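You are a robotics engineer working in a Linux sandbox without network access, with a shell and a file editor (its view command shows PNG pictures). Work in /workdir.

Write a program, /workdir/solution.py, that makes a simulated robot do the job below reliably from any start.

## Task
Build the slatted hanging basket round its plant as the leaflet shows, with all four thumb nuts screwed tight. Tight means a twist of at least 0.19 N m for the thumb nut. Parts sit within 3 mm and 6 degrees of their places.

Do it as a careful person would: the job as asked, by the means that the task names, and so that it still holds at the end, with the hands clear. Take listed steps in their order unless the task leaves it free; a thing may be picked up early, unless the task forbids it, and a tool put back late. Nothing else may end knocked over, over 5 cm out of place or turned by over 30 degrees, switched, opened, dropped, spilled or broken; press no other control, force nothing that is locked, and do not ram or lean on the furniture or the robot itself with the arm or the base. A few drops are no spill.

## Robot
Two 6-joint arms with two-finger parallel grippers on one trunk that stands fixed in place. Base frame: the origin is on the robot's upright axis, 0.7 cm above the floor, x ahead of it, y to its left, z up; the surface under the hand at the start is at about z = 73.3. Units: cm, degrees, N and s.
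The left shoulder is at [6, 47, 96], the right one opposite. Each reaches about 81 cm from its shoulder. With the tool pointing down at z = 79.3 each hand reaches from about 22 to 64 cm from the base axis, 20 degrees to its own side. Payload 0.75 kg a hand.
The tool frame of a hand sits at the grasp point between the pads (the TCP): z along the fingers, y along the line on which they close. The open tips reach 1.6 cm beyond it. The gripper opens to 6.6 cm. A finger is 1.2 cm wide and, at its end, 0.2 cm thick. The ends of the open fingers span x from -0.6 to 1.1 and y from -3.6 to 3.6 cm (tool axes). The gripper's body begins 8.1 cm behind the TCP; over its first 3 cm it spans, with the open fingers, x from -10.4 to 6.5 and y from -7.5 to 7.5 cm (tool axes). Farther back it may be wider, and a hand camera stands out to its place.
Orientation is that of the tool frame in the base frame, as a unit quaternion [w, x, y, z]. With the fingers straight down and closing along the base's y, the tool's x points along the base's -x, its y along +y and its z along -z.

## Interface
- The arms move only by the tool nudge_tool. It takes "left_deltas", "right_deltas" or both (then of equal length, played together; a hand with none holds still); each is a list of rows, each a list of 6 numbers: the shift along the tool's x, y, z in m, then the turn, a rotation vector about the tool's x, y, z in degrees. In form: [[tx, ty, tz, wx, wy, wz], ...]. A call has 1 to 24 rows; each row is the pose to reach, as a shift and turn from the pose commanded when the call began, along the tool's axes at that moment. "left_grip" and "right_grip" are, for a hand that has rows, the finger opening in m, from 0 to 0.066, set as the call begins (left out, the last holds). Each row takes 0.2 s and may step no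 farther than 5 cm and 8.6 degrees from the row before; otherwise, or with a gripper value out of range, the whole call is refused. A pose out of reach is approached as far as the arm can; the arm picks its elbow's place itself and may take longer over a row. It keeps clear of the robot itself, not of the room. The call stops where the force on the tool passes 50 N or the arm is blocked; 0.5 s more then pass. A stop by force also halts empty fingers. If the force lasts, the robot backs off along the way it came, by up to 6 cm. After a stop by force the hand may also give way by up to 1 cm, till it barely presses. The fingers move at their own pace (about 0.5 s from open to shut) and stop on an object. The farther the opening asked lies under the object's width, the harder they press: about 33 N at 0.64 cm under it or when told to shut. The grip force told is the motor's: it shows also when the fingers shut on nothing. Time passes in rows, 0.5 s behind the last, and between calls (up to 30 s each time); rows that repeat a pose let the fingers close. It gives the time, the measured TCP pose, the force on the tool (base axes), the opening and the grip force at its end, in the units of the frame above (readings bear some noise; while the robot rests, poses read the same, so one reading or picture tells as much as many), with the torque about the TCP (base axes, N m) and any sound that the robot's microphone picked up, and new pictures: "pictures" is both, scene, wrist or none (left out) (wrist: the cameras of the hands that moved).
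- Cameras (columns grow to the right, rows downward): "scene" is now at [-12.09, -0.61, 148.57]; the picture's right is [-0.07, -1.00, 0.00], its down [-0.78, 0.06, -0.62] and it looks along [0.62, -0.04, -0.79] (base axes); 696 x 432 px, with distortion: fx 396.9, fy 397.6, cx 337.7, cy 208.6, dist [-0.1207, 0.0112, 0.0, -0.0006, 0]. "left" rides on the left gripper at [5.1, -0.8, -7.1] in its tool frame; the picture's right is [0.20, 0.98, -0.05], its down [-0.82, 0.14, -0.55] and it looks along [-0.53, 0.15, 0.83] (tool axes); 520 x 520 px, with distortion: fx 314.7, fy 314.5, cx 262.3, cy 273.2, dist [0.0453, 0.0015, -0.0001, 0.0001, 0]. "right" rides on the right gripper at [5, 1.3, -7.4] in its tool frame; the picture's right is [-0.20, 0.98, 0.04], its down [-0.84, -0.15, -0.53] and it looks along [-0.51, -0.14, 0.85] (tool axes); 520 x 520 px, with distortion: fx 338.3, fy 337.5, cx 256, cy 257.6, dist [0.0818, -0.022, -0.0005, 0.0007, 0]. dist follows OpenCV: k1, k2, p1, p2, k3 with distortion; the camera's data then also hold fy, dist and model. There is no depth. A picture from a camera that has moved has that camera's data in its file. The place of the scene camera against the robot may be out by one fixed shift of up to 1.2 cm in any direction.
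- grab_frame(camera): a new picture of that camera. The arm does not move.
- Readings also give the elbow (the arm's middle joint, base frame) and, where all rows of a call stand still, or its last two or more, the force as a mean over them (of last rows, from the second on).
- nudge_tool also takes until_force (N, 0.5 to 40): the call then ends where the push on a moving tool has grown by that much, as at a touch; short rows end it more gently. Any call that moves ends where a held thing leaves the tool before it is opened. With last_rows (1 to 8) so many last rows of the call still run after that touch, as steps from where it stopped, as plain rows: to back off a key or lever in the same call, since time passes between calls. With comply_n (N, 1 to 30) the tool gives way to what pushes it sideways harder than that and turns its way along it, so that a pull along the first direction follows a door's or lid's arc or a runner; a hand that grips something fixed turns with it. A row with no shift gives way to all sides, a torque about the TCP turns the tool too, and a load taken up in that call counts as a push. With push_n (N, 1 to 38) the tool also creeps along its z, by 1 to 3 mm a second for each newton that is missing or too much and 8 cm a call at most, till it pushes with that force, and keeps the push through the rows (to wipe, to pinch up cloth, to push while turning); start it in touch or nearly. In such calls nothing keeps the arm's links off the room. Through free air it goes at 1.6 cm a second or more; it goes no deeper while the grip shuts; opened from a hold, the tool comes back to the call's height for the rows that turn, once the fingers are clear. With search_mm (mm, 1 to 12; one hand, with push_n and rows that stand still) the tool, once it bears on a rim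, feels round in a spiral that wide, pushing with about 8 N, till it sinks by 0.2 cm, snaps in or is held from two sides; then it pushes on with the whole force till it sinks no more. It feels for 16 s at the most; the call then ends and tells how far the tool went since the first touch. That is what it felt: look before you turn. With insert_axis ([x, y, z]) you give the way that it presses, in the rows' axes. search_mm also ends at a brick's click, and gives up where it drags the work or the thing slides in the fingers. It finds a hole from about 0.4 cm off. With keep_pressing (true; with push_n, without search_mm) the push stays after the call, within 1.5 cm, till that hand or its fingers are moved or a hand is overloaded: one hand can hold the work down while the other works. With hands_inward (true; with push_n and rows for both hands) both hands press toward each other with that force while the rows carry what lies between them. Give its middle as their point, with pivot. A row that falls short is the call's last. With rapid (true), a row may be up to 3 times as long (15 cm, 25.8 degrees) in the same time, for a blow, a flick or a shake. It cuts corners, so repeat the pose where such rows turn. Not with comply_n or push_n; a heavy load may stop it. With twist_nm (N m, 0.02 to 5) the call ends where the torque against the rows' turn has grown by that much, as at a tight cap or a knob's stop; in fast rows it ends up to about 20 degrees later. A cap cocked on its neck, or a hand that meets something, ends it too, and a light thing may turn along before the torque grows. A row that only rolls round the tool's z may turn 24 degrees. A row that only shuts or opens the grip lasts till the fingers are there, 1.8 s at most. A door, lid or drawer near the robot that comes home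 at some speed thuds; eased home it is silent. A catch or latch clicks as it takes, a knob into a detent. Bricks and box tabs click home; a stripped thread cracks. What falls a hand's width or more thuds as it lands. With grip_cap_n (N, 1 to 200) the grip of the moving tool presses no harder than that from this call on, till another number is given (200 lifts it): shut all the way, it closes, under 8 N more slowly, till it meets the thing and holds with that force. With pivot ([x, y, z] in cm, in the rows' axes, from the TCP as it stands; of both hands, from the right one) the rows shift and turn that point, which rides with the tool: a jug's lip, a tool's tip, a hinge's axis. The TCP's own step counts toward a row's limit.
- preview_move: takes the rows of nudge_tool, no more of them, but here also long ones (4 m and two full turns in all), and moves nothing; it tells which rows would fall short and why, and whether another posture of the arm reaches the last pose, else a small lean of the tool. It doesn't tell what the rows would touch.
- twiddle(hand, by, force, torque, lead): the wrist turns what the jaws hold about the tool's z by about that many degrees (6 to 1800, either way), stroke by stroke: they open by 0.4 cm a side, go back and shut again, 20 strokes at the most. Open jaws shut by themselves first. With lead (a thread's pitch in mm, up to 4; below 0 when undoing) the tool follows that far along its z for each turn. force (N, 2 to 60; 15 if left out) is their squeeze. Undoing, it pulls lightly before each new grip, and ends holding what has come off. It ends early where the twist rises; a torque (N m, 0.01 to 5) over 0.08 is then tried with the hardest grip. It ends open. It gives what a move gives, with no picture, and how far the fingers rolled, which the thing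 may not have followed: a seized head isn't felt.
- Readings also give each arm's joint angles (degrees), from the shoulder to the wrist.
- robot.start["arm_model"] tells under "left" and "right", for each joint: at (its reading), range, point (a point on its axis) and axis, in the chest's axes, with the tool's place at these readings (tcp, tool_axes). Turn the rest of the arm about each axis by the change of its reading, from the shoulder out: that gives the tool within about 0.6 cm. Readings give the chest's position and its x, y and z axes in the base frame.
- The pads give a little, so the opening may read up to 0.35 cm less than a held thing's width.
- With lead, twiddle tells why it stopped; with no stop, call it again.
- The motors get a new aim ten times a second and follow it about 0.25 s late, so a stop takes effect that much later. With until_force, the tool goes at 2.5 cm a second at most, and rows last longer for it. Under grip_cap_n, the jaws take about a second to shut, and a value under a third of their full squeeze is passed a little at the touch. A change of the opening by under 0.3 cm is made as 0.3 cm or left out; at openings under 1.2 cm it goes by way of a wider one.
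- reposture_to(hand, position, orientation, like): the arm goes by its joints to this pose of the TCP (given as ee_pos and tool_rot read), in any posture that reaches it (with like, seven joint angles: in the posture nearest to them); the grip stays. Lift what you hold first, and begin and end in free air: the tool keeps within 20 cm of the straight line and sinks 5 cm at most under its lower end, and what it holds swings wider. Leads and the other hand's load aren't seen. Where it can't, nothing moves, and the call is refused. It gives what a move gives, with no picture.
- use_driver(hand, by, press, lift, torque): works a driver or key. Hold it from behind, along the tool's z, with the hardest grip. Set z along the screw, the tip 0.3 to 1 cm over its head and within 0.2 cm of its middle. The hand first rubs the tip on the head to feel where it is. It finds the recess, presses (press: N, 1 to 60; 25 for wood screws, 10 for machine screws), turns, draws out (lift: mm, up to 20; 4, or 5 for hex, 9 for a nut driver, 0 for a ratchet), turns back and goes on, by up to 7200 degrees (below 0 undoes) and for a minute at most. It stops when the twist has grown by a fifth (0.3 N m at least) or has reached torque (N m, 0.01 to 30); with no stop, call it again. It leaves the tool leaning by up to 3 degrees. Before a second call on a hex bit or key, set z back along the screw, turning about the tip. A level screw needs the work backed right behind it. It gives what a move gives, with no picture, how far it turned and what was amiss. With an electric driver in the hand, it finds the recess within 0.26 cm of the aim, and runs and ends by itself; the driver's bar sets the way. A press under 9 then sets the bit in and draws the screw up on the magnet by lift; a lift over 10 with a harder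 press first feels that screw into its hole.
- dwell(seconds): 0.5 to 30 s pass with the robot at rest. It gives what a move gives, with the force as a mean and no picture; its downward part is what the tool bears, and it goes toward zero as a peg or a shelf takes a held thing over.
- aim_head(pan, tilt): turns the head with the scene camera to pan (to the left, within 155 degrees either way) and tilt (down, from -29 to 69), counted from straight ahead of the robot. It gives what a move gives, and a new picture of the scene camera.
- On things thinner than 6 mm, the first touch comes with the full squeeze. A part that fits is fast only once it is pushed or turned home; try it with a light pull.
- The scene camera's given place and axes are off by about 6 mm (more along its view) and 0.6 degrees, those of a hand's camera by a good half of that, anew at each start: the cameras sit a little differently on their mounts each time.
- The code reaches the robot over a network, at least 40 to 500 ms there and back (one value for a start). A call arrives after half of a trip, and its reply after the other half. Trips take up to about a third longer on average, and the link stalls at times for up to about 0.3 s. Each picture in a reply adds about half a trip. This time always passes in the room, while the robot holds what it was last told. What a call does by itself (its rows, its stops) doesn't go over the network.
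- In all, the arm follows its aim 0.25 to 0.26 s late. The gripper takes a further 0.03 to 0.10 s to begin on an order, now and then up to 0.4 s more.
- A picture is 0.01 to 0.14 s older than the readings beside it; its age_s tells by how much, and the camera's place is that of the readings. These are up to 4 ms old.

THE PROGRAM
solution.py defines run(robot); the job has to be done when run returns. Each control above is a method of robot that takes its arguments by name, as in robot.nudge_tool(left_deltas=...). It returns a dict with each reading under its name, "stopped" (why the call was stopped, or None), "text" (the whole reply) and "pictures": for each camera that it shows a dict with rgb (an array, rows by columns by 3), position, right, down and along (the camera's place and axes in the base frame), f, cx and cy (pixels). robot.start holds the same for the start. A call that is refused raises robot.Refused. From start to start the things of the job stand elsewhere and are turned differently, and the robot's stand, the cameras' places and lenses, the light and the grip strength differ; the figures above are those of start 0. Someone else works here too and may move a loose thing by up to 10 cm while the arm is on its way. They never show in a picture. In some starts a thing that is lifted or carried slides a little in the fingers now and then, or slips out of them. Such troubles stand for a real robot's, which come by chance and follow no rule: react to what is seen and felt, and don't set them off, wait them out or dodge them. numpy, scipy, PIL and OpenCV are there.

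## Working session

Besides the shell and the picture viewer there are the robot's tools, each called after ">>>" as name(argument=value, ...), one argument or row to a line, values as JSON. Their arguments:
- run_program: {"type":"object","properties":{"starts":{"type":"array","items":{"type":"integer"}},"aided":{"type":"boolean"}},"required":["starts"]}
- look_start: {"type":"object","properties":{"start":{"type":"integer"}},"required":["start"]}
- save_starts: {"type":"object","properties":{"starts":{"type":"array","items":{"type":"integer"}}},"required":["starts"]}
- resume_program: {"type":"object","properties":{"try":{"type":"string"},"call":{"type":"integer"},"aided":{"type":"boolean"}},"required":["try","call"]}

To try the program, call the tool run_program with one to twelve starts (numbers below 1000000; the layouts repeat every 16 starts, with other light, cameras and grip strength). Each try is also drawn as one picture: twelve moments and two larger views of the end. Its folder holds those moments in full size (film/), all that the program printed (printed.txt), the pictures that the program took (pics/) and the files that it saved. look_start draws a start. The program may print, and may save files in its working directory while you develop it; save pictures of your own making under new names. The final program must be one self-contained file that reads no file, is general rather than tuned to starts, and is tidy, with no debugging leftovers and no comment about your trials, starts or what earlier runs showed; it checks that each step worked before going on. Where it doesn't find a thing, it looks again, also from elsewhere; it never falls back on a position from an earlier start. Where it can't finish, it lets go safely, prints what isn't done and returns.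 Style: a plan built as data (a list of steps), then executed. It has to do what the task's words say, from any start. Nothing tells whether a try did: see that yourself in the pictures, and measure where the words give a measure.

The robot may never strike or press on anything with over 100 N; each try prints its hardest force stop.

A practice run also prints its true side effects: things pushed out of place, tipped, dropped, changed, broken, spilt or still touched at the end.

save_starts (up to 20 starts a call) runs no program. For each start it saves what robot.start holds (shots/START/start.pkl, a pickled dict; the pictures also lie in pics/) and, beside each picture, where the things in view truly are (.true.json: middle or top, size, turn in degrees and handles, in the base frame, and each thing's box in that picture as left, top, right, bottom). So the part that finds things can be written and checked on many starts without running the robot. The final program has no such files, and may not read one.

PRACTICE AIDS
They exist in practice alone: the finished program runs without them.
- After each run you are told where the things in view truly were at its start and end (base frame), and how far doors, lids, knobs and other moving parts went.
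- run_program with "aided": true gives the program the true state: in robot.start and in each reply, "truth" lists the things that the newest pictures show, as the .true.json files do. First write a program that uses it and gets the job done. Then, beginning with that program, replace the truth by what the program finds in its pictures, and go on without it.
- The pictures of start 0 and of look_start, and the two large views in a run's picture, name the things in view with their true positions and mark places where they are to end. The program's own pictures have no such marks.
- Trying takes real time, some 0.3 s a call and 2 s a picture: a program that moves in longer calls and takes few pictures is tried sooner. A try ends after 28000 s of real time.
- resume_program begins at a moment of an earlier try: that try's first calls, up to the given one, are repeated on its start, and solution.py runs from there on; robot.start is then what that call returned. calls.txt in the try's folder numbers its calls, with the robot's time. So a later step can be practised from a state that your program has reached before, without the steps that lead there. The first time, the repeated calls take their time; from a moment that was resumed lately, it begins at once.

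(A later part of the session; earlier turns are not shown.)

```bash
cd /workdir && cat src/50_see.py src/60_bench.py
```

```text
# ---------------------------------------------------------------- finding things

TABLE_PAINT = np.array([0.88, 1.0, 0.89])


def ramp(value, zero, one):
    return np.clip((value - zero) / (one - zero), 0, 1)


def balance_of(views, table):
    """The colour gains of a camera that give the table ahead of the robot its known paint."""
    ahead = np.stack(np.meshgrid(np.arange(30.0, 62), np.arange(-45.0, 45), [table]), -1)[:, :, 0]
    colours = np.vstack([sample(view.rgb, view.project(ahead))[view.shows(view.project(ahead))] for view in views])
    mint = colours[:, 1].astype(float) - colours[:, 0]
    return TABLE_PAINT / np.median(colours[mint >= np.percentile(mint, 90) - 12], 0)


def likeness(colour, kind):
    """How well colours, balanced against the table's paint, suit a kind of thing (0 to 1)."""
    red, green, blue = np.moveaxis(colour + 0.02, -1, 0)
    warmth, yellow = (red - blue) / red, (green - blue) / np.maximum(red - blue, 0.01)
    mint = 1 - (red + blue) / (2 * green)
    if kind in ("brown", "floor"):
        return ramp(red / green, 1.05, 1.18) * ramp(yellow, 0.74, 0.62) * ramp(yellow, -0.2, 0) * ramp(red, 0.45, 0.8)
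    if kind == "pot":
        return ramp(red / green, 1.06, 1.16) * ramp(yellow, 0.8, 0.66) * ramp(yellow, -0.2, 0) * ramp(red, 0.15, 0.25)
    if kind == "white":
        return ramp(np.minimum(red, blue), 0.98, 1.14) * ramp(mint, 0.095, 0.055)
    if kind == "strap":
        return ramp(green, 0.88, 0.7) * ramp(warmth, 0.25, 0.14) * ramp(mint, 0.11, 0.06)
    if kind == "nut":
        return ramp(warmth, 0.1, 0.25) * ramp(yellow, 0.51, 0.65) * ramp(yellow, 1.5, 1.3) * ramp(red, 0.35, 0.55)
    if kind == "flower":
        return ramp(mint, -0.35, -0.7) * ramp(blue / green, 1.1, 1.4) * ramp(red, 0.3, 0.5)
    return ramp(red / green, 0.99, 0.94) * ramp(mint, 0.03, 0.07) * ramp(blue / green, 0.66, 0.76) * ramp(green, 0.45, 0.6)


class Chart:
    """Views laid over each other on a level plane, as if seen from straight above."""

    def __init__(self, views, middle, spans, cell=0.25, steep=0.5, hiding=()):
        axes = [np.arange(-span, span + cell / 2, cell) for span in spans]
        self.points = np.stack(np.meshgrid(*axes, [0.0], indexing="ij"), -1)[:, :, 0] + middle
        self.cell = cell
        layers = np.full((*self.points.shape, len(views)), 255, np.uint8)
        for k, view in enumerate(views):
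            pixels, sight = view.project(self.points), unit(self.points - view.pose.p)
            good = view.shows(pixels) & (sight[..., 2] < -steep) & (sight @ view.pose.R[:, 2] > 0.3)
            if hiding:
                good &= sample(sum(view.silhouette(part.skin()) for part in hiding), pixels) == 0
            layers[good, :, k] = np.minimum(sample(view.colour, pixels)[good] * 120, 254)
        layers.sort(-1)
        count = (layers < 255).sum(-1, keepdims=True)
        self.seen = count[..., 0, 0] > 0
        middles = np.take_along_axis(layers, np.concatenate([np.maximum(count - 1, 0), count], -1) // 2, -1)
        self.colour = (middles.mean(-1) / 120 * self.seen[..., None]).astype(np.float32)

    def like(self, kind):
        return (likeness(self.colour, kind) * self.seen).astype(np.float32)

    def match(self, kind, scale, allowed, least=0.45):
        """The parts of a kind that show in the chart, with their scores, best first."""
        length, width, height = SIZE[kind]
        axis = np.arange(-int((length * 0.72 + 2) / self.cell), int((length * 0.72 + 2) / self.cell) + 1)
        around = np.stack(np.meshgrid(axis, axis, [0], indexing="ij"), -1)[:, :, 0] * self.cell / scale
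        evidence = (self.like(kind) - 0.4) * self.seen
        best, yaws = np.zeros(self.seen.shape, np.float32), np.zeros(self.seen.shape)
        for yaw in [0] if kind == "nut" else range(0, 180, 3):
            x, y, _ = np.moveaxis(np.abs(around @ rot_z(yaw)), -1, 0)
            if kind == "nut":
                body = np.hypot(x, y) < length / 2
                beside = [np.abs(np.hypot(x, y) - length) < 0.5]
            elif kind == "floor":
                body = (x < length / 2) & (y < 6.9) & (np.abs(wrap(y, 3)) < 0.9)
                beside = [(x < 5) & (y < 6) & ~body, np.abs(np.maximum(x, y) - 8.2) < 0.5]
            else:
                body = (x < length / 2) & (y < width / 2)
                beside = [(x < length / 2) & (np.abs(y - width) < 0.7), (np.abs(x - length / 2 - 1) < 0.8) & (y < 1)]
            kernel = body / body.sum() - sum(zone / zone.sum() for zone in beside) / len(beside)
            score = cv2.filter2D(evidence, -1, kernel.astype(np.float32), borderType=cv2.BORDER_CONSTANT)
            yaws[score > best] = yaw
            best = np.maximum(best, score)
        best *= allowed
        found = []
        while best.max() > least:
            index = np.unravel_index(best.argmax(), best.shape)
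            pose = Pose(self.points[index] - UP * height * scale, rot_z(yaws[index]))
            found.append((float(best[index]), Part(kind, pose, scale)))
            best[np.all(np.abs(pose.inverse(self.points)[..., :2]) < [length / 2 + 1, width / 2 + 1], -1)] = 0
        return found


def find_plant(views, places, scale):
    """The plant at the one of these places where the most views show a pot under blossoms."""
    votes = []
    for kind, heights, blur in (("pot", (1, 2.5), 2), ("flower", (12, 14.5), 9)):
        total, count = 0, 0.5
        for view in views:
            mask = cv2.GaussianBlur(likeness(view.colour, kind), (0, 0), blur)
            for height in heights:
                points = places + UP * height * scale
                pixels = view.project(points)
                good = view.shows(pixels) & ((points - view.pose.p) @ view.pose.R[:, 2] > 3)
                total, count = total + good * sample(mask, pixels[None])[0], count + good
        votes.append(total / count)
    score = (votes[0] + 0.15) * votes[1]
    return Part("plant", Pose(places[score.argmax()]), scale) if score.max() > 0.05 else None


PROBE = np.arange(-45, 45.1, 0.5)


def probe_edges(part, view, spread, model):
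    """For each edge point in sight: the contrast peaks across it, its weight and how it moves with the pose."""
    points = part.at(model[:, 0])
    sight = view.pose.p - points
    facing = np.einsum("nkj,nj->nk", model[:, 2:] @ part.pose.R.T, sight) > 0
    pixels = view.project(points)
    along = view.project(points + 0.02 * model[:, 1] @ part.pose.R.T) - pixels + 1e-9
    sharp = np.sum(model[:, 2] * model[:, 3], 1) < 0.9
    weight = np.where(facing.all(1), 0.7 * sharp, facing.any(1)) * ramp(norm(along) * norm(sight) / view.f, 0, 0.014)
    keep = (weight > 0.1) & view.shows(pixels) & (sight @ view.pose.R[:, 2] < -2)
    if part.kind == "plant":
        keep &= np.sum(model[:, 0, :2] * unit((sight @ part.pose.R)[:, :2]), 1) > -0.3
    if part.kind == "nut":
        keep &= (norm(model[:, 0, :2]) > 1) | ((model[:, 0, 2] > 1) == (sight @ part.pose.R[:, 2] > 0))
    if keep.sum() < 12:
        return None
    pixels, along = pixels[keep], unit(along[keep])
    across = along[:, ::-1] * [1, -1]
    lines = pixels[:, None] + across[:, None] * PROBE[:, None]
    profile = sum(sample(view.colour, lines + along[:, None] * k) for k in (-1.5, 0, 1.5)) + 0.5
    slope = 2 * ndimage.gaussian_filter1d(profile, 1.8, axis=1, order=1) / ndimage.uniform_filter1d(profile, 25, axis=1)
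    contrast = norm(2 * slope - slope.mean(-1, keepdims=True))
    peaks = (contrast >= ndimage.maximum_filter1d(contrast, 5, axis=1)) * contrast ** 2 / (contrast ** 2 + 0.04 ** 2)
    moves = [np.sum((view.project(part.varied(step).at(model[keep, 0])) - pixels) * across, 1) * 100
             for step in spread / 100]
    return peaks, weight[keep], np.array(moves).T


def spread_about(centre, amounts):
    """Shifts and turns about a frame given in a part's own frame, as rows for fit_edges."""
    changes = [centre.nudged(step) @ centre.inverse for step in np.diag(amounts) if step.any()]
    return [np.r_[change.p, to_rotvec(change.R), 0] for change in changes]


def fit_edges(part, views, spread, models=None):
    """The part moved so that its edges suit the views, and the share of them that does.

    The spread tells how far it may be off: three shifts and three turns in its own axes, and the scale.
    A matrix gives such changes as its rows. models may give, for each view, the edges to look for.
    """
    models = models or [model_edges(part.kind)] * len(views)
    spread = np.diag(spread) if np.ndim(spread) == 1 else np.array(spread)
    spread = spread[spread.any(1)]
    dice = np.random.default_rng(0)
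    change, share = np.zeros(len(spread)), 0.0
    for scatter in (1.0, 0.3, 0.0):
        probes = [probe_edges(part.varied(change @ spread), view, spread, model) for view, model in zip(views, models)]
        if not any(probes):
            return part, 0.0
        peaks, weight, moves = (np.concatenate(column) for column in zip(*filter(None, probes)))
        step = np.zeros(len(spread))
        if scatter:
            few = dice.permutation(len(peaks))[:500]
            trials = dice.normal(0, scatter, (1500, len(spread)))
            for _ in range(7):
                blur = max(0.8, 0.25 * np.std(trials @ moves[few].T, 0).mean())
                near = np.minimum(ndimage.gaussian_filter1d(peaks[few], 2 * blur, axis=1) * 5 * blur, 1)
                index = np.round((trials @ moves[few].T - PROBE[0]) * 2).astype(int).clip(0, len(PROBE) - 1)
                merit = near[np.arange(len(few)), index] @ weight[few] / weight[few].sum()
                best = trials[np.argsort(0.008 * norm(change + trials) ** 2 - merit)[:60]]
                trials = np.vstack([best, dice.choice(best, 700) + 0.5 * (dice.choice(best, 700) - dice.choice(best, 700))])
            step = best[0]
        for blur in (1.5, 1.2, 1, 0.8, 0.8, 0.8):
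            pull = peaks * np.exp(-0.5 * ((PROBE - (moves @ step)[:, None]) / blur) ** 2)
            mass = pull.sum(1) + 1e-9
            trust = weight * mass / 4
            step = np.linalg.solve(moves.T * trust @ moves + np.eye(len(spread)),
                                   moves.T @ (trust * (pull @ PROBE) / mass) - change)
        change, share = change + step, float(np.average(mass > 0.25, weights=weight))
    return part.varied(change @ spread), share

# ---------------------------------------------------------------- the table and what is on it

KIT = {"brown": 8, "white": 4, "strap": 2, "nut": 4}
PLATFORM = (0, 0, 20, 62, 0.1, 0, 84)       # the robot's own stand, as a prism
FOREARM_RADIUS = 4.0
MAT = 20.0
ON_TABLE = (0.4, 0.4, 0.3, 0.4, 0.4, 2)     # spread of a part that a chart has shown
ROUND_ON_TABLE = (0.3, 0.3, 0.3, 0, 0, 0)
POT_ON_TABLE = (0.8, 0.8, 0.25, 2, 2, 0)


def fit_on_table(part, views, doubt=1.0):
    """Like fit_edges, for a part that lies on the table about where it is thought to."""
    amounts = np.array({"nut": ROUND_ON_TABLE, "plant": POT_ON_TABLE}.get(part.kind, ON_TABLE)) * doubt
    if part.kind == "nut" and part.tilt == 90:
        amounts[5] = 12 * doubt
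    return fit_edges(part, views, spread_about(part.pose.inverse @ Pose(part.foot, rot_z(part.pose.yaw)), amounts))


def recognise(part, views):
    """Like fit_on_table, for a part that is given upright but may have fallen over."""
    fits = [fit_on_table(part, views)]
    for tilt in TOPPLED.get(part.kind, ()) if fits[0][1] < 0.85 else ():
        step = 360 if tilt == 180 or part.kind in SLATS else 30 if part.kind == "nut" else 180
        for yaw in range(0, 360, step):
            fallen, share = fit_on_table(part.lying(part.foot, part.pose.yaw + yaw, tilt), views, 1.4)
            dev.margin(part, fits[0], (fallen, share))  # DEV
            if share > (0.65 if part.kind == "nut" else 0.55):
                fits.append((fallen, share))
    return best_fit(fits)


def best_fit(fits):
    """A nut on its head suits much of an upright one's outline, and an upright slat much of a fallen one's."""
    return max(fits, key=lambda fit: fit[1] + {0: 0, 180: 0.06}.get(fit[0].tilt, -0.05))


def views_onto(point, views, steep=0.5, most=8):
    """The views that show a point best."""
    good = [view for view in views if unit(point - view.pose.p)[2] < -steep and view.shows(view.project(point), 20)]
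    return sorted(good, key=lambda view: norm(point - view.pose.p))[:most]


def morph(mask, operation, size):
    return cv2.morphologyEx(mask.astype(np.uint8), operation,
                            cv2.getStructuringElement(cv2.MORPH_ELLIPSE, (size, size))) > 0


class Bench:
    """What is known of the table: its extent, the tall things that stand on it, and the parts."""

    CELL = 0.3

    def __init__(self, views, height):
        self.height, self.parts, self.floor, self.site = height, [], None, None
        self.measured = False       # whether the floor has been measured from close by where it now stands
        chart = self.chart(views, 0.0)
        paint = morph(cv2.blur(chart.like("table"), (5, 5)) > 0.55, cv2.MORPH_OPEN, 5)
        patches = ndimage.label(morph(paint, cv2.MORPH_DILATE, 9))[0]
        paint &= patches == np.bincount(patches[patches > 0]).argmax()
        hull = cv2.convexHull(cv2.findNonZero(paint.astype(np.uint8)))
        self.points, top = chart.points, cv2.fillConvexPoly(np.zeros(paint.shape, np.uint8), hull, 1) > 0
        covered = ndimage.label(morph(top & ~paint, cv2.MORPH_OPEN, 25))[0]
        at_the_back = covered[~np.pad(top, ((0, 8), (0, 0)))[8:]]
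        tall = morph(np.isin(covered, at_the_back[at_the_back > 0]), cv2.MORPH_DILATE, 11)
        tall = morph(tall & ~paint, cv2.MORPH_OPEN, 11)
        self.from_tall = ndimage.distance_transform_edt(~tall) * self.CELL if tall.any() else np.full(top.shape, 99.0)
        self.from_edge = ndimage.distance_transform_edt(top) * self.CELL
        self.open = (self.from_edge > 0.9) & (self.from_tall > 1)
        self.from_mat = self._from_mat((chart.like("strap") - 1.2 * paint + 0.1) * self.open)

    def chart(self, views, height, hiding=()):
        return Chart(views, [49, 0, self.height + height], (40, 112), self.CELL, 0.45, hiding)

    def _from_mat(self, evidence):
        """Each place's distance from the edge of the square mat, below zero on the mat."""
        around = np.stack(np.meshgrid(*[np.arange(-52, 53) * self.CELL] * 2, [0], indexing="ij"), -1)[:, :, 0]
        fits = []
        for yaw in range(0, 90, 2):
            square = np.abs(around @ rot_z(yaw)).max(-1) < MAT / 2
            score = cv2.filter2D(evidence, -1, square.astype(float))
            fits.append((score.max(), yaw, score.argmax()))
        _, yaw, index = max(fits)
        return np.abs((self.points - self.points.reshape(-1, 3)[index]) @ rot_z(yaw)).max(-1) - MAT / 2

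    def look_up(self, layer, points):
        index = np.round((points[..., :2] - self.points[0, 0, :2]) / self.CELL).astype(int)
        return layer[index[..., 0].clip(0, layer.shape[0] - 1), index[..., 1].clip(0, layer.shape[1] - 1)]

    def loose(self, *kinds):
        return [part for part in self.parts
                if not part.built and part is not self.floor and (part.kind in kinds or not kinds)]

    def built_at(self, kind, seat):
        """The part that has been put into a seat, if there is one."""
        return next((part for part in self.parts
                     if part.built and part.kind == kind and norm(part.pose.p - self.floor.at(seat.p)) < 0.5), None)

    def fit_basket(self, views, spread):
        """The floor moved so that it, its rods and the slats and straps on them suit the views, and the share that does."""
        floor, built = self.floor, [part for part in self.parts if part.built]
        edges = [model_edges("floor"), model_edges("rods")]
        for part in built:
            if part.kind not in ("plant", "nut"):
                seat, own = floor.pose.inverse @ part.pose, model_edges(part.kind)[::2]
                own = own[np.hypot(np.abs(own[:, 0, 0]) - ROD, own[:, 0, 1]) > 0.7] @ seat.R.T
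                own[:, 0] += seat.p / floor.scale
                edges.append(own)
        return fit_edges(floor, views, spread, self.edges_in_sight(floor, np.vstack(edges), views))

    def edges_in_sight(self, part, edges, views):
        room = Room(self, [self.floor, *(other for other in self.parts if other.built and other is not part)])
        return [edges[~room.hides(part.at(edges[:, 0]), view.pose.p)] for view in views]

    def move_basket(self, pose):
        """Note a new pose of the floor, with all that is built on it."""
        change = pose @ self.floor.pose.inverse
        for part in self.parts:
            if part.built:
                part.pose = change @ part.pose
        self.floor.pose = pose

    def find_basket(self, views):
        """See that the basket stands where it did; else look for it round its plant."""
        def fitted(pose):
            self.move_basket(pose)
            near = views_onto(pose(UP * 5), views, 0.35, 3)
            return self.fit_basket(near, (0.9, 0.9, 0.3, 0.6, 0.6, 4, 0)) if near else (replace(self.floor), 0.0)

        last = self.floor.pose
        fits = [fitted(last)]
        if fits[0][1] < 0.6:
            places = self.points[::3, ::3][norm(self.points[::3, ::3] - last.p) < 18]
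            plant = find_plant(views, places + UP * self.floor.size[2], self.floor.scale)
            for turn in range(-90, 91, 10) if plant else ():
                fits.append(fitted(Pose([*plant.pose.p[:2], last.p[2]], rot_z(last.yaw + turn))))
        floor, share = max(fits, key=lambda fit: fit[1])
        dev.log("find basket", len(fits), share, floor.pose.p - last.p, floor.pose.yaw - last.yaw)  # DEV
        moved = share > 0.45 and norm(floor.pose(CORNERS) - last(CORNERS)).max() > 0.9
        self.move_basket(floor.pose if moved else last)
        self.measured &= not moved

    def take_stock(self, views):
        """Find anew the floor, with what is built on it, and all loose parts."""
        self.parts = [part for part in self.parts if part.built]
        if self.parts:
            self.find_basket(views)
        else:
            self.measured = False
            found = self.chart(views, SIZE["floor"][2]).match("floor", 1.0, self.open)
            if not found:
                raise Setback("the basket's floor is nowhere to be seen")
            floor = found[0][1]
            self.floor = fit_edges(floor, views_onto(floor.pose.p, views), (0.5, 0.5, 0.4, 1, 1, 2, 0.04))[0]
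        self.parts.append(self.floor)
        scale, allowed = self.floor.scale, self.open & ~self._under(self.floor)
        if not any(part.kind == "plant" for part in self.parts):
            plant = find_plant(views, self.points[::3, ::3][allowed[::3, ::3]], scale)
            if plant:
                self.parts.append(fit_on_table(plant, views_onto(plant.at(UP * 4), views, 0.3))[0])
                allowed &= norm((self.points - self.parts[-1].pose.p)[..., :2]) > 3
        hiding = [part for part in self.parts if part is not self.floor]
        raised, flat = self.chart(views, 1.3, hiding), self.chart(views, 0.3, hiding)
        flat.seen &= self.from_mat > 0          # the mat is as dark as the straps
        for kind, count in KIT.items():
            count -= sum(part.kind == kind for part in self.parts)
            found = []
            for score, part in (flat if kind == "strap" else raised).match(kind, scale, allowed, 0.3)[:count and count + 3]:
                part.pose.p[2] = self.height
                fit = fit_on_table if kind == "nut" else recognise      # how a nut lies shows only from close by
                part, share = fit(part, views_onto(part.pose.p, views, most=4))
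                found += [(score + 2 * share, part)] * (share > 0.35 and score + share > 0.85)
            for _, part in sorted(found, key=lambda one: -one[0])[:count]:
                self.parts.append(part)
                allowed &= ~self._under(part)

    def _under(self, part):
        return np.all(np.abs((self.points - part.foot) @ rot_z(part.pose.yaw))[..., :2] < part.size[:2] / 2 + 0.3, -1)


class Room:
    """The free space among some parts, the tall things on the table and the robot's stand."""

    def __init__(self, bench, parts):
        self.bench = bench
        frames = [Pose()] + [part.pose for part in parts for _ in PRISMS[part.kind]]
        sizes = np.vstack([PLATFORM] + [np.array(PRISMS[part.kind]) * part.scale for part in parts])
        self.axes = np.array([frame.R for frame in frames])
        self.middles = np.array([frame([x, y, (low + high) / 2]) for frame, (x, y, *_, low, high) in zip(frames, sizes)])
        self.halves, self.radii = np.c_[sizes[:, 2:4], (sizes[:, 6] - sizes[:, 5]) / 2], sizes[:, 4]

    def _gaps(self, points, which=slice(None)):
        beyond = np.abs((points - self.middles[which, None]) @ self.axes[which]) - self.halves[which, None]
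        aside = norm(np.maximum(beyond[..., :2], 0)) - self.radii[which, None]
        return np.where((aside > 0) & (beyond[..., 2] > 0), np.hypot(aside, beyond[..., 2]),
                        np.maximum(aside, beyond[..., 2]))

    def gaps(self, points, enough=6.0):
        """How far each point is from the nearest thing; the table's top doesn't count."""
        middle = (points.min(0) + points.max(0)) / 2
        near = self._gaps(middle[None])[:, 0] < norm(points - middle).max() + enough
        tall = np.maximum(self.bench.look_up(self.bench.from_tall, points), points[:, 2] - self.bench.height - 32)
        return np.minimum(self._gaps(points, near).min(0, initial=enough), tall)

    def hides(self, points, eye):
        """Which of these points are hidden from an eye."""
        start, ray = (points - self.middles[:, None]) @ self.axes, unit(eye - points) @ self.axes + 1e-9
        halves = (self.halves + np.outer(self.radii, [0.8, 0.8, 0]) - 0.03)[:, None]
        entry, leave = np.sort([(-halves - start) / ray, (halves - start) / ray], 0)
        return ((entry.max(-1) < leave.min(-1)) & (leave.min(-1) > 0)).any(0)

    def around(self, arm, motors, opening, load=None):
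        """The least gap between the arm, with its load if one is given, and anything else."""
        tool = arm.pose_at(motors)
        fingers = tool(np.vstack([finger_points(round(opening, 1), side) for side in (-1, 1)]))
        body = tool(arm.body)
        gap = min(self.gaps(fingers).min(), self.gaps(body).min() - 0.3, body[:, 2].min() - self.bench.height - 0.3,
                  self.gaps(arm.forearm(motors), 10).min() - FOREARM_RADIUS)
        return gap if load is None else min(gap, self.gaps(tool(load)).min())

    def strain(self, arm, pose, grasp, lift=2.5, least=0.35):
        """How awkward it is to take or leave a part at this pose; infinite if it can't be done."""
        tool = pose @ grasp.tool
        stations = []
        for station in (tool, tool.raised(lift), tool @ Pose([0, 0, -grasp.approach])):
            stations.append(arm.solve(station, margin=3))
            if stations[-1] is None:
                return np.inf
        gap = np.inf
        for motors in stations:
            gap = min(gap, self.around(arm, motors, grasp.opening))
            if gap < least:
                return np.inf
        elbow, wrist = np.min(stations, 0)[[2, 4]]
        return 2 * ramp(gap, 1.5, 0.3) + ramp(stations[0][1], 64, 68) + ramp(elbow, 50, 26) + 1.5 * ramp(wrist, 30, 12)

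    def route(self, arm, goal, opening, load=None):
        """Motor angles along a clear way to a pose, as low as the things in between allow."""
        start, end, best, least = arm.pose, arm.reach(goal), None, 0.6
        ends = [self.around(arm, motors, opening, load) for motors in (arm.motors, end)]
        tips = np.vstack([finger_points(round(opening, 1), -1), finger_points(round(opening, 1), 1)]
                         + ([] if load is None else [load]))
        lowest = min(start(tips)[:, 2].min() - 0.3, goal(tips)[:, 2].min() - 0.3, self.bench.height + 2.5)
        heights = (0, 7, 12, 16.5, 20, 23.5, 27)
        if norm((goal.p - start.p)[:2]) > 16:
            heights = heights[4 if load is None else 1:]
        for backing, cross, height in itertools.product((0, 6, 12), (arm.sweep, arm.level_sweep), heights):
            stops = [self.lifted(arm, pose @ Pose([0, 0, -backing]), tips, height) for pose in (start, goal)]
            if not all(stops):
                continue
            path = (arm.way(arm.motors, stops[0]) + cross(arm.reach(stops[0]), arm.reach(stops[1]))
                    + arm.way(arm.reach(stops[1]), goal))
            lack = 0.0
            for before, after in zip([arm.motors] + path, path):
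                for motors in ((before + after) / 2, after):
                    tool = arm.pose_at(motors)
                    wanted = min(1.8, *(gap - 0.2 + 0.1 * norm(tool.p - pose.p) for gap, pose in zip(ends, (start, goal))))
                    lack = max(lack, wanted - self.around(arm, motors, opening, load), lowest - tool(tips)[:, 2].min())
                if lack >= least:
                    break
            if lack < least:
                best, least = path, lack
            if least <= 0:
                break
        if best is None:
            raise Setback(f"there is no clear way for the {arm.side} arm")
        return best

    def lifted(self, arm, pose, tips=((0, 0, 0),), height=0.0):
        """The pose lifted until these tool points are so high over the table, drawn in as far as reach demands."""
        pose = pose.raised(max(0.0, self.bench.height + height - pose(tips)[:, 2].min()))
        inward = unit((arm.shoulder - pose.p) * [1, 1, 0])
        poses = (pose.shifted(inward * pull) for pull in range(0, 16, 2))
        return next((pose for pose in poses if arm.solve(pose) is not None), None)
```

```bash
cd /workdir && cat src/70_choose.py src/80_hand.py
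```

```text
# ---------------------------------------------------------------- choosing grasps and places

SITE_ROOM = 9.5            # half the width of the square that is cleared for the floor


def seat_of(kind, layer, side):
    """Where a part belongs in the floor's frame, at scale 1. Layers count from the floor, whose boards run along x."""
    height = SIZE["floor"][2] + min(layer, 6) * SIZE["brown"][2]
    if kind == "plant":
        return Pose(UP * height)
    if kind == "nut":
        return Pose(CORNERS[side] + UP * (height + SIZE["strap"][2]))
    turn = rot_z(90 if kind in SLATS and layer % 2 == 0 else 0)
    return Pose(turn @ [0, side * ROD, height], turn)


def seat_poses(floor, kind, seat):
    """The poses in which a part sits in its seat, one for each way round."""
    step = {"plant": 10, "nut": 15}.get(kind, 180)
    return [floor.pose @ Pose(seat.p * floor.scale, seat.R @ rot_z(yaw)) for yaw in range(0, 360, step)]


def rod_height(floor, seat):
    """How far the rods' ends stand above a seat."""
    return (ROD_TOP - seat.p[2]) * floor.scale


class Planner:
    """Chooses which hand takes what, how, and where it is put."""

    def __init__(self, bench, arms):
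        self.bench, self.arms = bench, arms
        self.builder = min(arms, key=lambda arm: arm.reach_to(bench.floor.pose.p))

    def room(self, without=None, adding=()):
        parts = [part for part in self.bench.parts if part is not without]
        return Room(self.bench, parts + list(adding))

    def room_for(self, part):
        """The room for the hand that takes a part."""
        return self.room(part, [replace(part, kind="rods")] * (part.kind == "floor"))

    def takes(self, arm, part, grasps, most=40):
        """Those of these grasps with which an arm can take a part, as (cost, grasp), the best first."""
        room, ways = self.room_for(part), []
        for grasp in grasps:
            if arm.reach_to(part.pose(grasp.tool.p)) < 78 and len(ways) < most:
                cost = grasp.cost + room.strain(arm, part.pose, grasp)
                if cost < np.inf:
                    ways.append((cost, grasp))
        return sorted(ways, key=lambda way: way[0])

    def fittings(self, floor, kind, seat, room):
        """The grasps with which the builder can bring a part to its seat.

        Each comes with its cost, the part's pose in the seat and how far above it the hand must let go.
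        """
        arm, top, ways, tried = self.builder, rod_height(floor, seat), {}, {}
        drops = {"plant": [0], "strap": [0], "nut": [top]}.get(kind, [0, 0.7, 1.4, 2.1, 2.8, 3.5])

        def judge(pose, grasp):
            if arm.solve((pose @ grasp.tool).raised(top + 2.5), margin=3) is None:
                return np.inf, 0
            costs = ((room.strain(arm, pose.raised(drop), grasp, top - drop + 1, 0.6) + drop, drop) for drop in drops)
            return next((cost for cost in costs if cost[0] < np.inf), (np.inf, 0))

        for grasp in grasps_of(kind, floor.scale):
            for pose in seat_poses(floor, kind, seat) if grasp.builds else ():
                key = tuple(np.round((pose @ grasp.tool)(np.eye(3) * 10).ravel(), 2))
                if key not in tried:
                    tried[key] = judge(pose, grasp)
                if tried[key][0] < ways.get(grasp, [np.inf])[0]:
                    ways[grasp] = (tried[key][0], pose, tried[key][1])
        return ways

    def suits(self, floor, spare=0):
        """Whether the builder could do all the work on the floor where it stands."""
        for tip in floor.at(CORNERS + UP * ROD_TOP):
            facing = rot_z(heading(tip - self.builder.shoulder))
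            motors = self.builder.solve(Pose(tip + UP * 3, facing @ FINGERS_DOWN), margin=3)
            if motors is None or motors[2] < 42 + spare:
                return False
        room = Room(self.bench, [floor, Part("plant", floor.pose.raised(floor.size[2]), floor.scale)])
        return all(self.fittings(floor, "brown", seat_of("brown", layer, side), room)
                   for layer in (0, 1) for side in (-1, 1))

    def within_reach(self, part, among):
        """Whether a hand could take a part if only these things stood round it."""
        room = Room(self.bench, [other for other in among if other is not part])
        return any(room.strain(arm, part.pose, grasp) < np.inf for grasp in part.grasps
                   for arm in self.arms if arm.reach_to(part.pose(grasp.tool.p)) < 78)

    def floor_grasp(self, site, among):
        """The builder's best grasp for carrying the floor to a site among these parts, if it has one."""
        floor = self.bench.floor
        ways = [(grasp.cost, grasp) for grasp in grasps_of("floor", floor.scale)]
        for pose in (floor.pose, site):
            room = Room(self.bench, [*among, Part("rods", pose, floor.scale)])
            ways = [(cost + room.strain(self.builder, pose, grasp), grasp) for cost, grasp in ways if cost < np.inf]
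        cost, grasp = min(ways, key=lambda way: way[0], default=(np.inf, None))
        return grasp if cost < np.inf else None

    def choose_site(self):
        """Choose the builder and where it is to build. Returns that pose, and the floor's grasp if it has to move."""
        bench, floor = self.bench, self.bench.floor
        self.builder = min(self.arms, key=lambda arm: arm.reach_to(floor.pose.p))
        hemmed_in = [part for part in bench.loose() if not self.within_reach(part, [floor]) and self.within_reach(part, [])]
        if not hemmed_in and self.suits(floor) and self._firm_ground(floor.pose.p[None], floor.pose.R)[0]:
            return floor.pose, None
        places = bench.points[::5, ::5].reshape(-1, 3)
        off_reach = np.abs(self.builder.reach_to(places) - 42)
        good = (off_reach < 7) & (bench.look_up(bench.from_tall, places) > 18)
        places, off_reach, sites = places[good], off_reach[good], []
        for turn in range(-45, 46, 15):
            facing = rot_z(floor.pose.yaw + turn)
            cost = norm(places - floor.pose.p) / 8 + abs(turn) / 40 + off_reach / 6
            cost += 3 * ~self._firm_ground(places, facing)
            cost[bench.look_up(bench.from_edge, places) < 13] = np.inf
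            for part in bench.loose():
                cost += np.abs(((part.skin() - places[:, None]) @ facing)[..., :2]).max(-1).min(-1) < SITE_ROOM
            sites += [(value, Pose(place, facing)) for value, place in zip(cost, places) if value < np.inf]
        for _, pose in sorted(sites, key=lambda site: site[0])[:300]:
            there = replace(floor, pose=pose)
            if (self.suits(there, spare=5) and self.floor_grasp(pose, [])
                    and all(self.within_reach(part, [replace(there, scale=floor.scale * 1.15)]) for part in hemmed_in)):
                return pose, self.floor_grasp(pose, [])
        raise Setback("there is no place within reach to build the basket")

    def _firm_ground(self, places, facing):
        """Where the floor wouldn't rock on the mat's edge."""
        corners = places[:, None] + CORNERS * 1.3 * self.bench.floor.scale @ facing.T
        return ((self.bench.look_up(self.bench.from_mat, corners).min(1) > 0)
                | (self.bench.look_up(self.bench.from_mat, places) < -4))

    def in_the_way(self):
        """The parts that have fallen over, lie on the site, or that no hand could take once the basket is built."""
        bench = self.bench
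        basket = Part("basket", bench.site, bench.floor.scale)
        for part in sorted(bench.loose(), key=lambda part: part.kind != "plant"):
            near = np.abs(bench.site.inverse(part.skin())[:, :2]).max(1).min()
            if part.tilt or not bench.measured and bench.site is not bench.floor.pose and (
                    near < SITE_ROOM or part.kind == "plant" and not self.floor_grasp(bench.site, [part])):
                yield part
            elif not self.within_reach(part, [replace(basket, kind="floor") if part.kind == "plant" else basket]):
                yield part

    def free_spots(self, part, arms, tilt):
        """Poses in which a part can be set on the table at this tilt, the handiest for these arms first."""
        bench = self.bench
        room = self.room(part, [Part("basket", bench.site, part.scale)])
        places = bench.points[::6, ::6].reshape(-1, 3)
        places = places[np.max([np.abs(arm.reach_to(places) - 46) for arm in arms], 0) < 22]
        gaps = np.array([room.gaps(row + UP * 0.2) for row in bench.points[::2, ::2]]).repeat(2, 0).repeat(2, 1)
        length, width, _ = part.size
        spots, margin = [], LOOP_TOP if part.kind == "strap" and tilt > 45 else 1.5
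        for yaw in range(0, 360, 15) if length > width else range(0, 360, 30):
            spine = places[:, None] + np.linspace(-0.5, 0.5, 9)[:, None] * (length - width) * rot_z(yaw)[:, 0]
            gap = np.minimum(bench.look_up(gaps, spine), bench.look_up(bench.from_edge, spine) - 2).min(1) - width / 2
            from_mat = bench.look_up(bench.from_mat, spine)
            level = (from_mat.min(1) > width / 2 + 1) | (from_mat.max(1) < -width / 2 - 1) & (part.kind != "strap")
            cost = np.max([np.abs(arm.reach_to(places) - 44) for arm in arms], 0) - 2 * np.minimum(gap, 3.5)
            cost += norm(places - part.pose.p) / 10 + abs(wrap(yaw - part.pose.yaw)) / 90
            cost += np.where(level, 0, 3 if part.kind in SLATS else np.inf)
            cost += 0.5 * np.maximum(0, 19 - norm((places - bench.site.p)[:, :2]))
            cost[gap <= margin] = np.inf
            spots += [(value, place, yaw) for value, place in zip(cost, places) if value < np.inf]
        return (part.lying(place, yaw, tilt).pose for _, place, yaw in sorted(spots, key=lambda spot: spot[0])[:2500])

    def next_move(self, part, wanted):
        """The move (arm, grasp, spot) that rights a fallen part, or else makes it easier to take; if there is one."""
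        tipping, room = [grasp for grasp in part.grasps if grasp.builds], self.room(part)
        if part.tilt == 180:        # a nut on its head can be tipped to any side
            part.pose = min((part.pose @ Pose(R=rot_z(spin)) for spin in range(0, 360, 15)), key=lambda pose: min(
                room.strain(arm, pose, grasp) + (arm is not self.builder) for arm in self.arms for grasp in tipping))
        return (part.tilt and self.shift(part, tipping, TOPPLED[part.kind][part.tilt], wanted)
                or self.shift(part, part.grasps, part.tilt, wanted))

    def shift(self, part, using, tilt, wanted):
        """A move with one of these grasps that sets a part down at a tilt where the builder can go on with it.

        For an upright part, wanted may list the builder's grasps. Failing that, the builder is to get at it in any way.
        """
        ways = {arm: self.takes(arm, part, using, most=24) for arm in self.arms}
        ways = {arm: found for arm, found in ways.items() if found}
        movers = sorted(ways, key=lambda arm: ways[arm][0][0] + 1.5 * (arm is not self.builder))
        now = self.room(part)
        later = self.room(part, [Part("floor" if part.kind == "plant" else "basket", self.bench.site, part.scale)])
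        laid = part.lying(part.foot, 0, tilt)
        rested = laid.lying(part.foot, 0, laid.tilt)
        if rested.tilt or not wanted:
            wanted = [grasp for grasp in rested.grasps if grasp.builds]
        for grasps, ease in ((wanted, 2.5 if part.tilt else 1.2), (wanted, 4), (rested.grasps[:60], 4)):
            for arm in movers:
                for spot in self.free_spots(part, {arm, self.builder}, tilt):
                    rest = spot @ laid.pose.inverse @ rested.pose
                    if any(later.strain(self.builder, rest, grasp, least=0.9) < ease for grasp in grasps):
                        cost, grasp = min(((cost + now.strain(arm, spot, grasp, least=0.5 if tilt else 0.7), grasp)
                                           for cost, grasp in ways[arm]), key=lambda way: way[0])
                        if cost < ways[arm][0][0] + ease:
                            return arm, grasp, spot
        return None

# ---------------------------------------------------------------- handling parts

POT_GRIP, FULL_GRIP = 8, 200            # N
# How far a part may sit off its expected place in the fingers: shifts and turns in the tool's axes.
IN_HAND = np.array([0.2, 0.12, 0.2, 1.0, 2.0, 1.0])


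class Hand:
    """What one arm can do with parts: look at them, take them, carry them and set them down."""

    def __init__(self, arm, planner):
        self.arm, self.planner, self.bench = arm, planner, planner.bench
        self.part = self.grasp = self.hold = None       # what it holds, how, and its pose in the tool frame

    def travel(self, goal, **options):
        """Go to a pose along a clear way."""
        load = replace(self.part, pose=self.hold).skin() if self.part else None
        opening = max(self.arm.gap, options.get("grip", 0))
        return self.arm.follow(self.planner.room(self.part).route(self.arm, goal, opening, load), hold=2, **options)

    def viewpoint(self, point, turn, distance=13.0, aside=0.0):
        """A free pose of the tool, turned about like this, from which its camera sees a point."""
        room = self.planner.room(self.part)
        load = replace(self.part, pose=self.hold).skin() if self.part else None
        outward = unit((point - self.arm.shoulder) * [1, 1, 0])
        options = itertools.product((0, -3, 3, -6, 6, 10), (0, 2, 4, 6, 9, -3), (0, 8, 16, -8, -16, -28), (0, -25, 25))
        for farther, pull, tilt, yaw in sorted(options, key=lambda option: np.abs(option) @ [1, 1, 0.33, 0.2]):
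            leaning = from_rotvec(np.cross(outward, UP) * tilt) @ rot_z(yaw) @ turn
            pose = Pose(point - leaning @ [-3, aside, distance + farther] - outward * pull, leaning)
            motors = self.arm.solve(pose, margin=2)
            if motors is not None and room.around(self.arm, motors, self.arm.gap if self.part else WIDE_OPEN, load) > 1.5:
                return pose
        raise Setback(f"the {self.arm.side} hand finds no place to look from")

    def inspect(self, part, turn):
        """Look at a part on the table from close by and measure where it is."""
        top = part.foot + UP * part.size[2]
        distance = 17 if part.kind in ("floor", "plant") else 13
        view = self.travel(self.viewpoint((part.foot + top) / 2, turn, distance), grip=WIDE_OPEN, look=True)
        fits, foot, yaw = [fit_on_table(part, [view])], part.foot, part.pose.yaw
        if part.kind != "plant":
            if fits[0][1] < 0.65:
                chart = Chart([view], top, (12, 12), 0.2, 0.3)
                for _, found in chart.match(part.kind, part.scale, norm(chart.points - top) < 1.8, 0.3)[:1]:
                    foot, yaw = found.foot, yaw + (part.kind != "nut") * wrap(found.pose.yaw - yaw, 180)
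            fits.append(recognise(part.lying(np.r_[foot[:2], self.bench.height], yaw, 0), [view]))
        self._accept(part, *best_fit(fits), view)

    @staticmethod
    def _accept(part, measured, share, view):
        dev.fit("look", part, measured, share, view)  # DEV
        if share < 0.5:
            raise Setback(f"{NAMES[part.kind]} doesn't look as expected")
        part.pose, part.view = Pose(measured.pose.p, rot_z(measured.pose.yaw)) if part.kind == "floor" else measured.pose, view

    def take(self, part, grasp):
        """Pick a part up from the table. Tells whether it did: it doesn't if the part lies another way than planned."""
        arm, planned = self.arm, part.pose
        self.inspect(part, (part.pose @ grasp.tool).R)
        if norm(to_rotvec(planned.R.T @ part.pose.R)) > 15:
            return False
        back = Pose([0, 0, -grasp.approach])
        path = self.planner.room_for(part).route(arm, part.pose @ grasp.tool @ back, grasp.opening)
        view = arm.follow(path, hold=2, grip=grasp.opening, look=True)
        self._accept(part, *fit_on_table(part, [part.view, view, view], 0.5), view)
        tool = part.pose @ grasp.tool
        fine = 0.06 if part.kind == "nut" else 0.15
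        arm.settle(tool @ back, 0.15, slack=0.4, tries=3)
        arm.slide(tool @ Pose([0, 0, -0.3]), step=0.8, hold=1)
        if norm(arm.pose.p - tool.p) > 0.9:
            raise Setback(f"the fingers met something on their way to {NAMES[part.kind]}")
        arm.settle(tool, fine, slack=0.1, tries=4)
        dev.log("at grasp", (tool.inverse @ arm.pose).p, arm.force)  # DEV
        slip = arm.pose.inverse @ tool
        self.part, self.grasp = part, grasp
        self.hold = Pose(slip.p * [1, 0, 1], rot_y(to_rotvec(slip.R)[1])) @ grasp.tool.inverse
        arm.rest(2, grip=0, grip_cap_n=POT_GRIP if part.kind == "plant" else FULL_GRIP)
        dev.log("gap", arm.gap, grasp.width)  # DEV
        self._check_grip()
        part.view = arm.slide(arm.pose.raised(2.5), step=1.0, hold=1, look=True)
        return True

    def _check_grip(self):
        if not max(0.94 * self.grasp.width - 0.35, SHUT) < self.arm.gap < self.grasp.width + 0.35:
            raise Setback(f"the fingers don't hold {NAMES[self.part.kind]} as they should")

    def measure_hold(self, views, amounts=IN_HAND):
        """Measure how the part sits in the fingers, and blank it out of these views."""
        self._check_grip()
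        views = [view.in_tool_frame() for view in views]
        amounts = amounts * ([1, 1, 1, 1, 1, 0] if self.part.kind == "nut" else 1)
        held, share = replace(self.part, pose=self.hold), 0.0
        for widening in (1, 3):
            fit = fit_edges(replace(held, pose=self.hold), views, spread_about(self.hold.inverse @ Pose(UP * 0.7), amounts * widening))
            if fit[1] > share + 0.06:
                held, share = fit
        dev.fit("hold", replace(held, pose=self.hold), held, share, views[-1])  # DEV
        if share < 0.5:
            raise Setback(f"{NAMES[self.part.kind]} has slid in the fingers")
        self.hold = held.pose
        for view in views:
            view.blank(held.skin())

    def lower(self, pose, depth):
        """Let the tool down to this pose, and on by up to depth, until the load bears. Returns how far above it is."""
        arm = self.arm
        arm.slide(pose.raised(0.3), step=0.8, hold=1, learn=False)
        for height in np.arange(0, -depth, -0.25):
            arm.slide(pose.raised(height), hold=1, learn=False)
            dev.log("lower", height, arm.pose.p - pose.p, arm.force)  # DEV
            if arm.pose.p[2] - pose.p[2] > height + (0.3 if arm.force[2] > 3 else 0.9):
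                break
        return arm.pose.p[2] - pose.p[2]

    def release(self):
        self.arm.rest(2, grip=self.grasp.opening, grip_cap_n=FULL_GRIP)
        self.part = None

    def back_off(self):
        self.arm.follow(self.arm.way(self.arm.motors, self.arm.pose @ Pose([0, 0, -self.grasp.approach])))

    def give_up(self):
        """Draw back from whatever the hand was doing, and lay down the loose part that it may still hold."""
        arm = self.arm
        if self.grasp and arm.gap < self.grasp.opening - 0.3 and (not self.part or arm.gap <= SHUT):
            arm.press(np.zeros(3))
            self.release()
        arm.follow(arm.way(arm.motors, self.planner.room().lifted(arm, arm.pose.raised(3))), learn=False)
        arm.anchor()
        if self.part:
            room = self.planner.room(self.part)
            self.put_down(next(spot for spot in self.planner.free_spots(self.part, [arm], self.part.tilt)
                               if room.strain(arm, spot, self.grasp, least=0.7) < np.inf))

    def put_down(self, spot):
        """Set the held part on the table."""
        part, laid, tool = self.part, replace(self.part, pose=spot), spot @ self.grasp.tool
        tool = tool.raised(laid.foot[2] - replace(part, pose=tool @ self.hold).foot[2])
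        self.travel(tool.raised(2.2))
        self._check_grip()
        self.lower(tool, 0.8)
        foot = np.r_[replace(part, pose=self.arm.pose @ self.hold).foot[:2], laid.foot[2]]
        part.pose = part.lying(foot, spot.yaw, laid.tilt).pose
        self.release()
        self.back_off()
```

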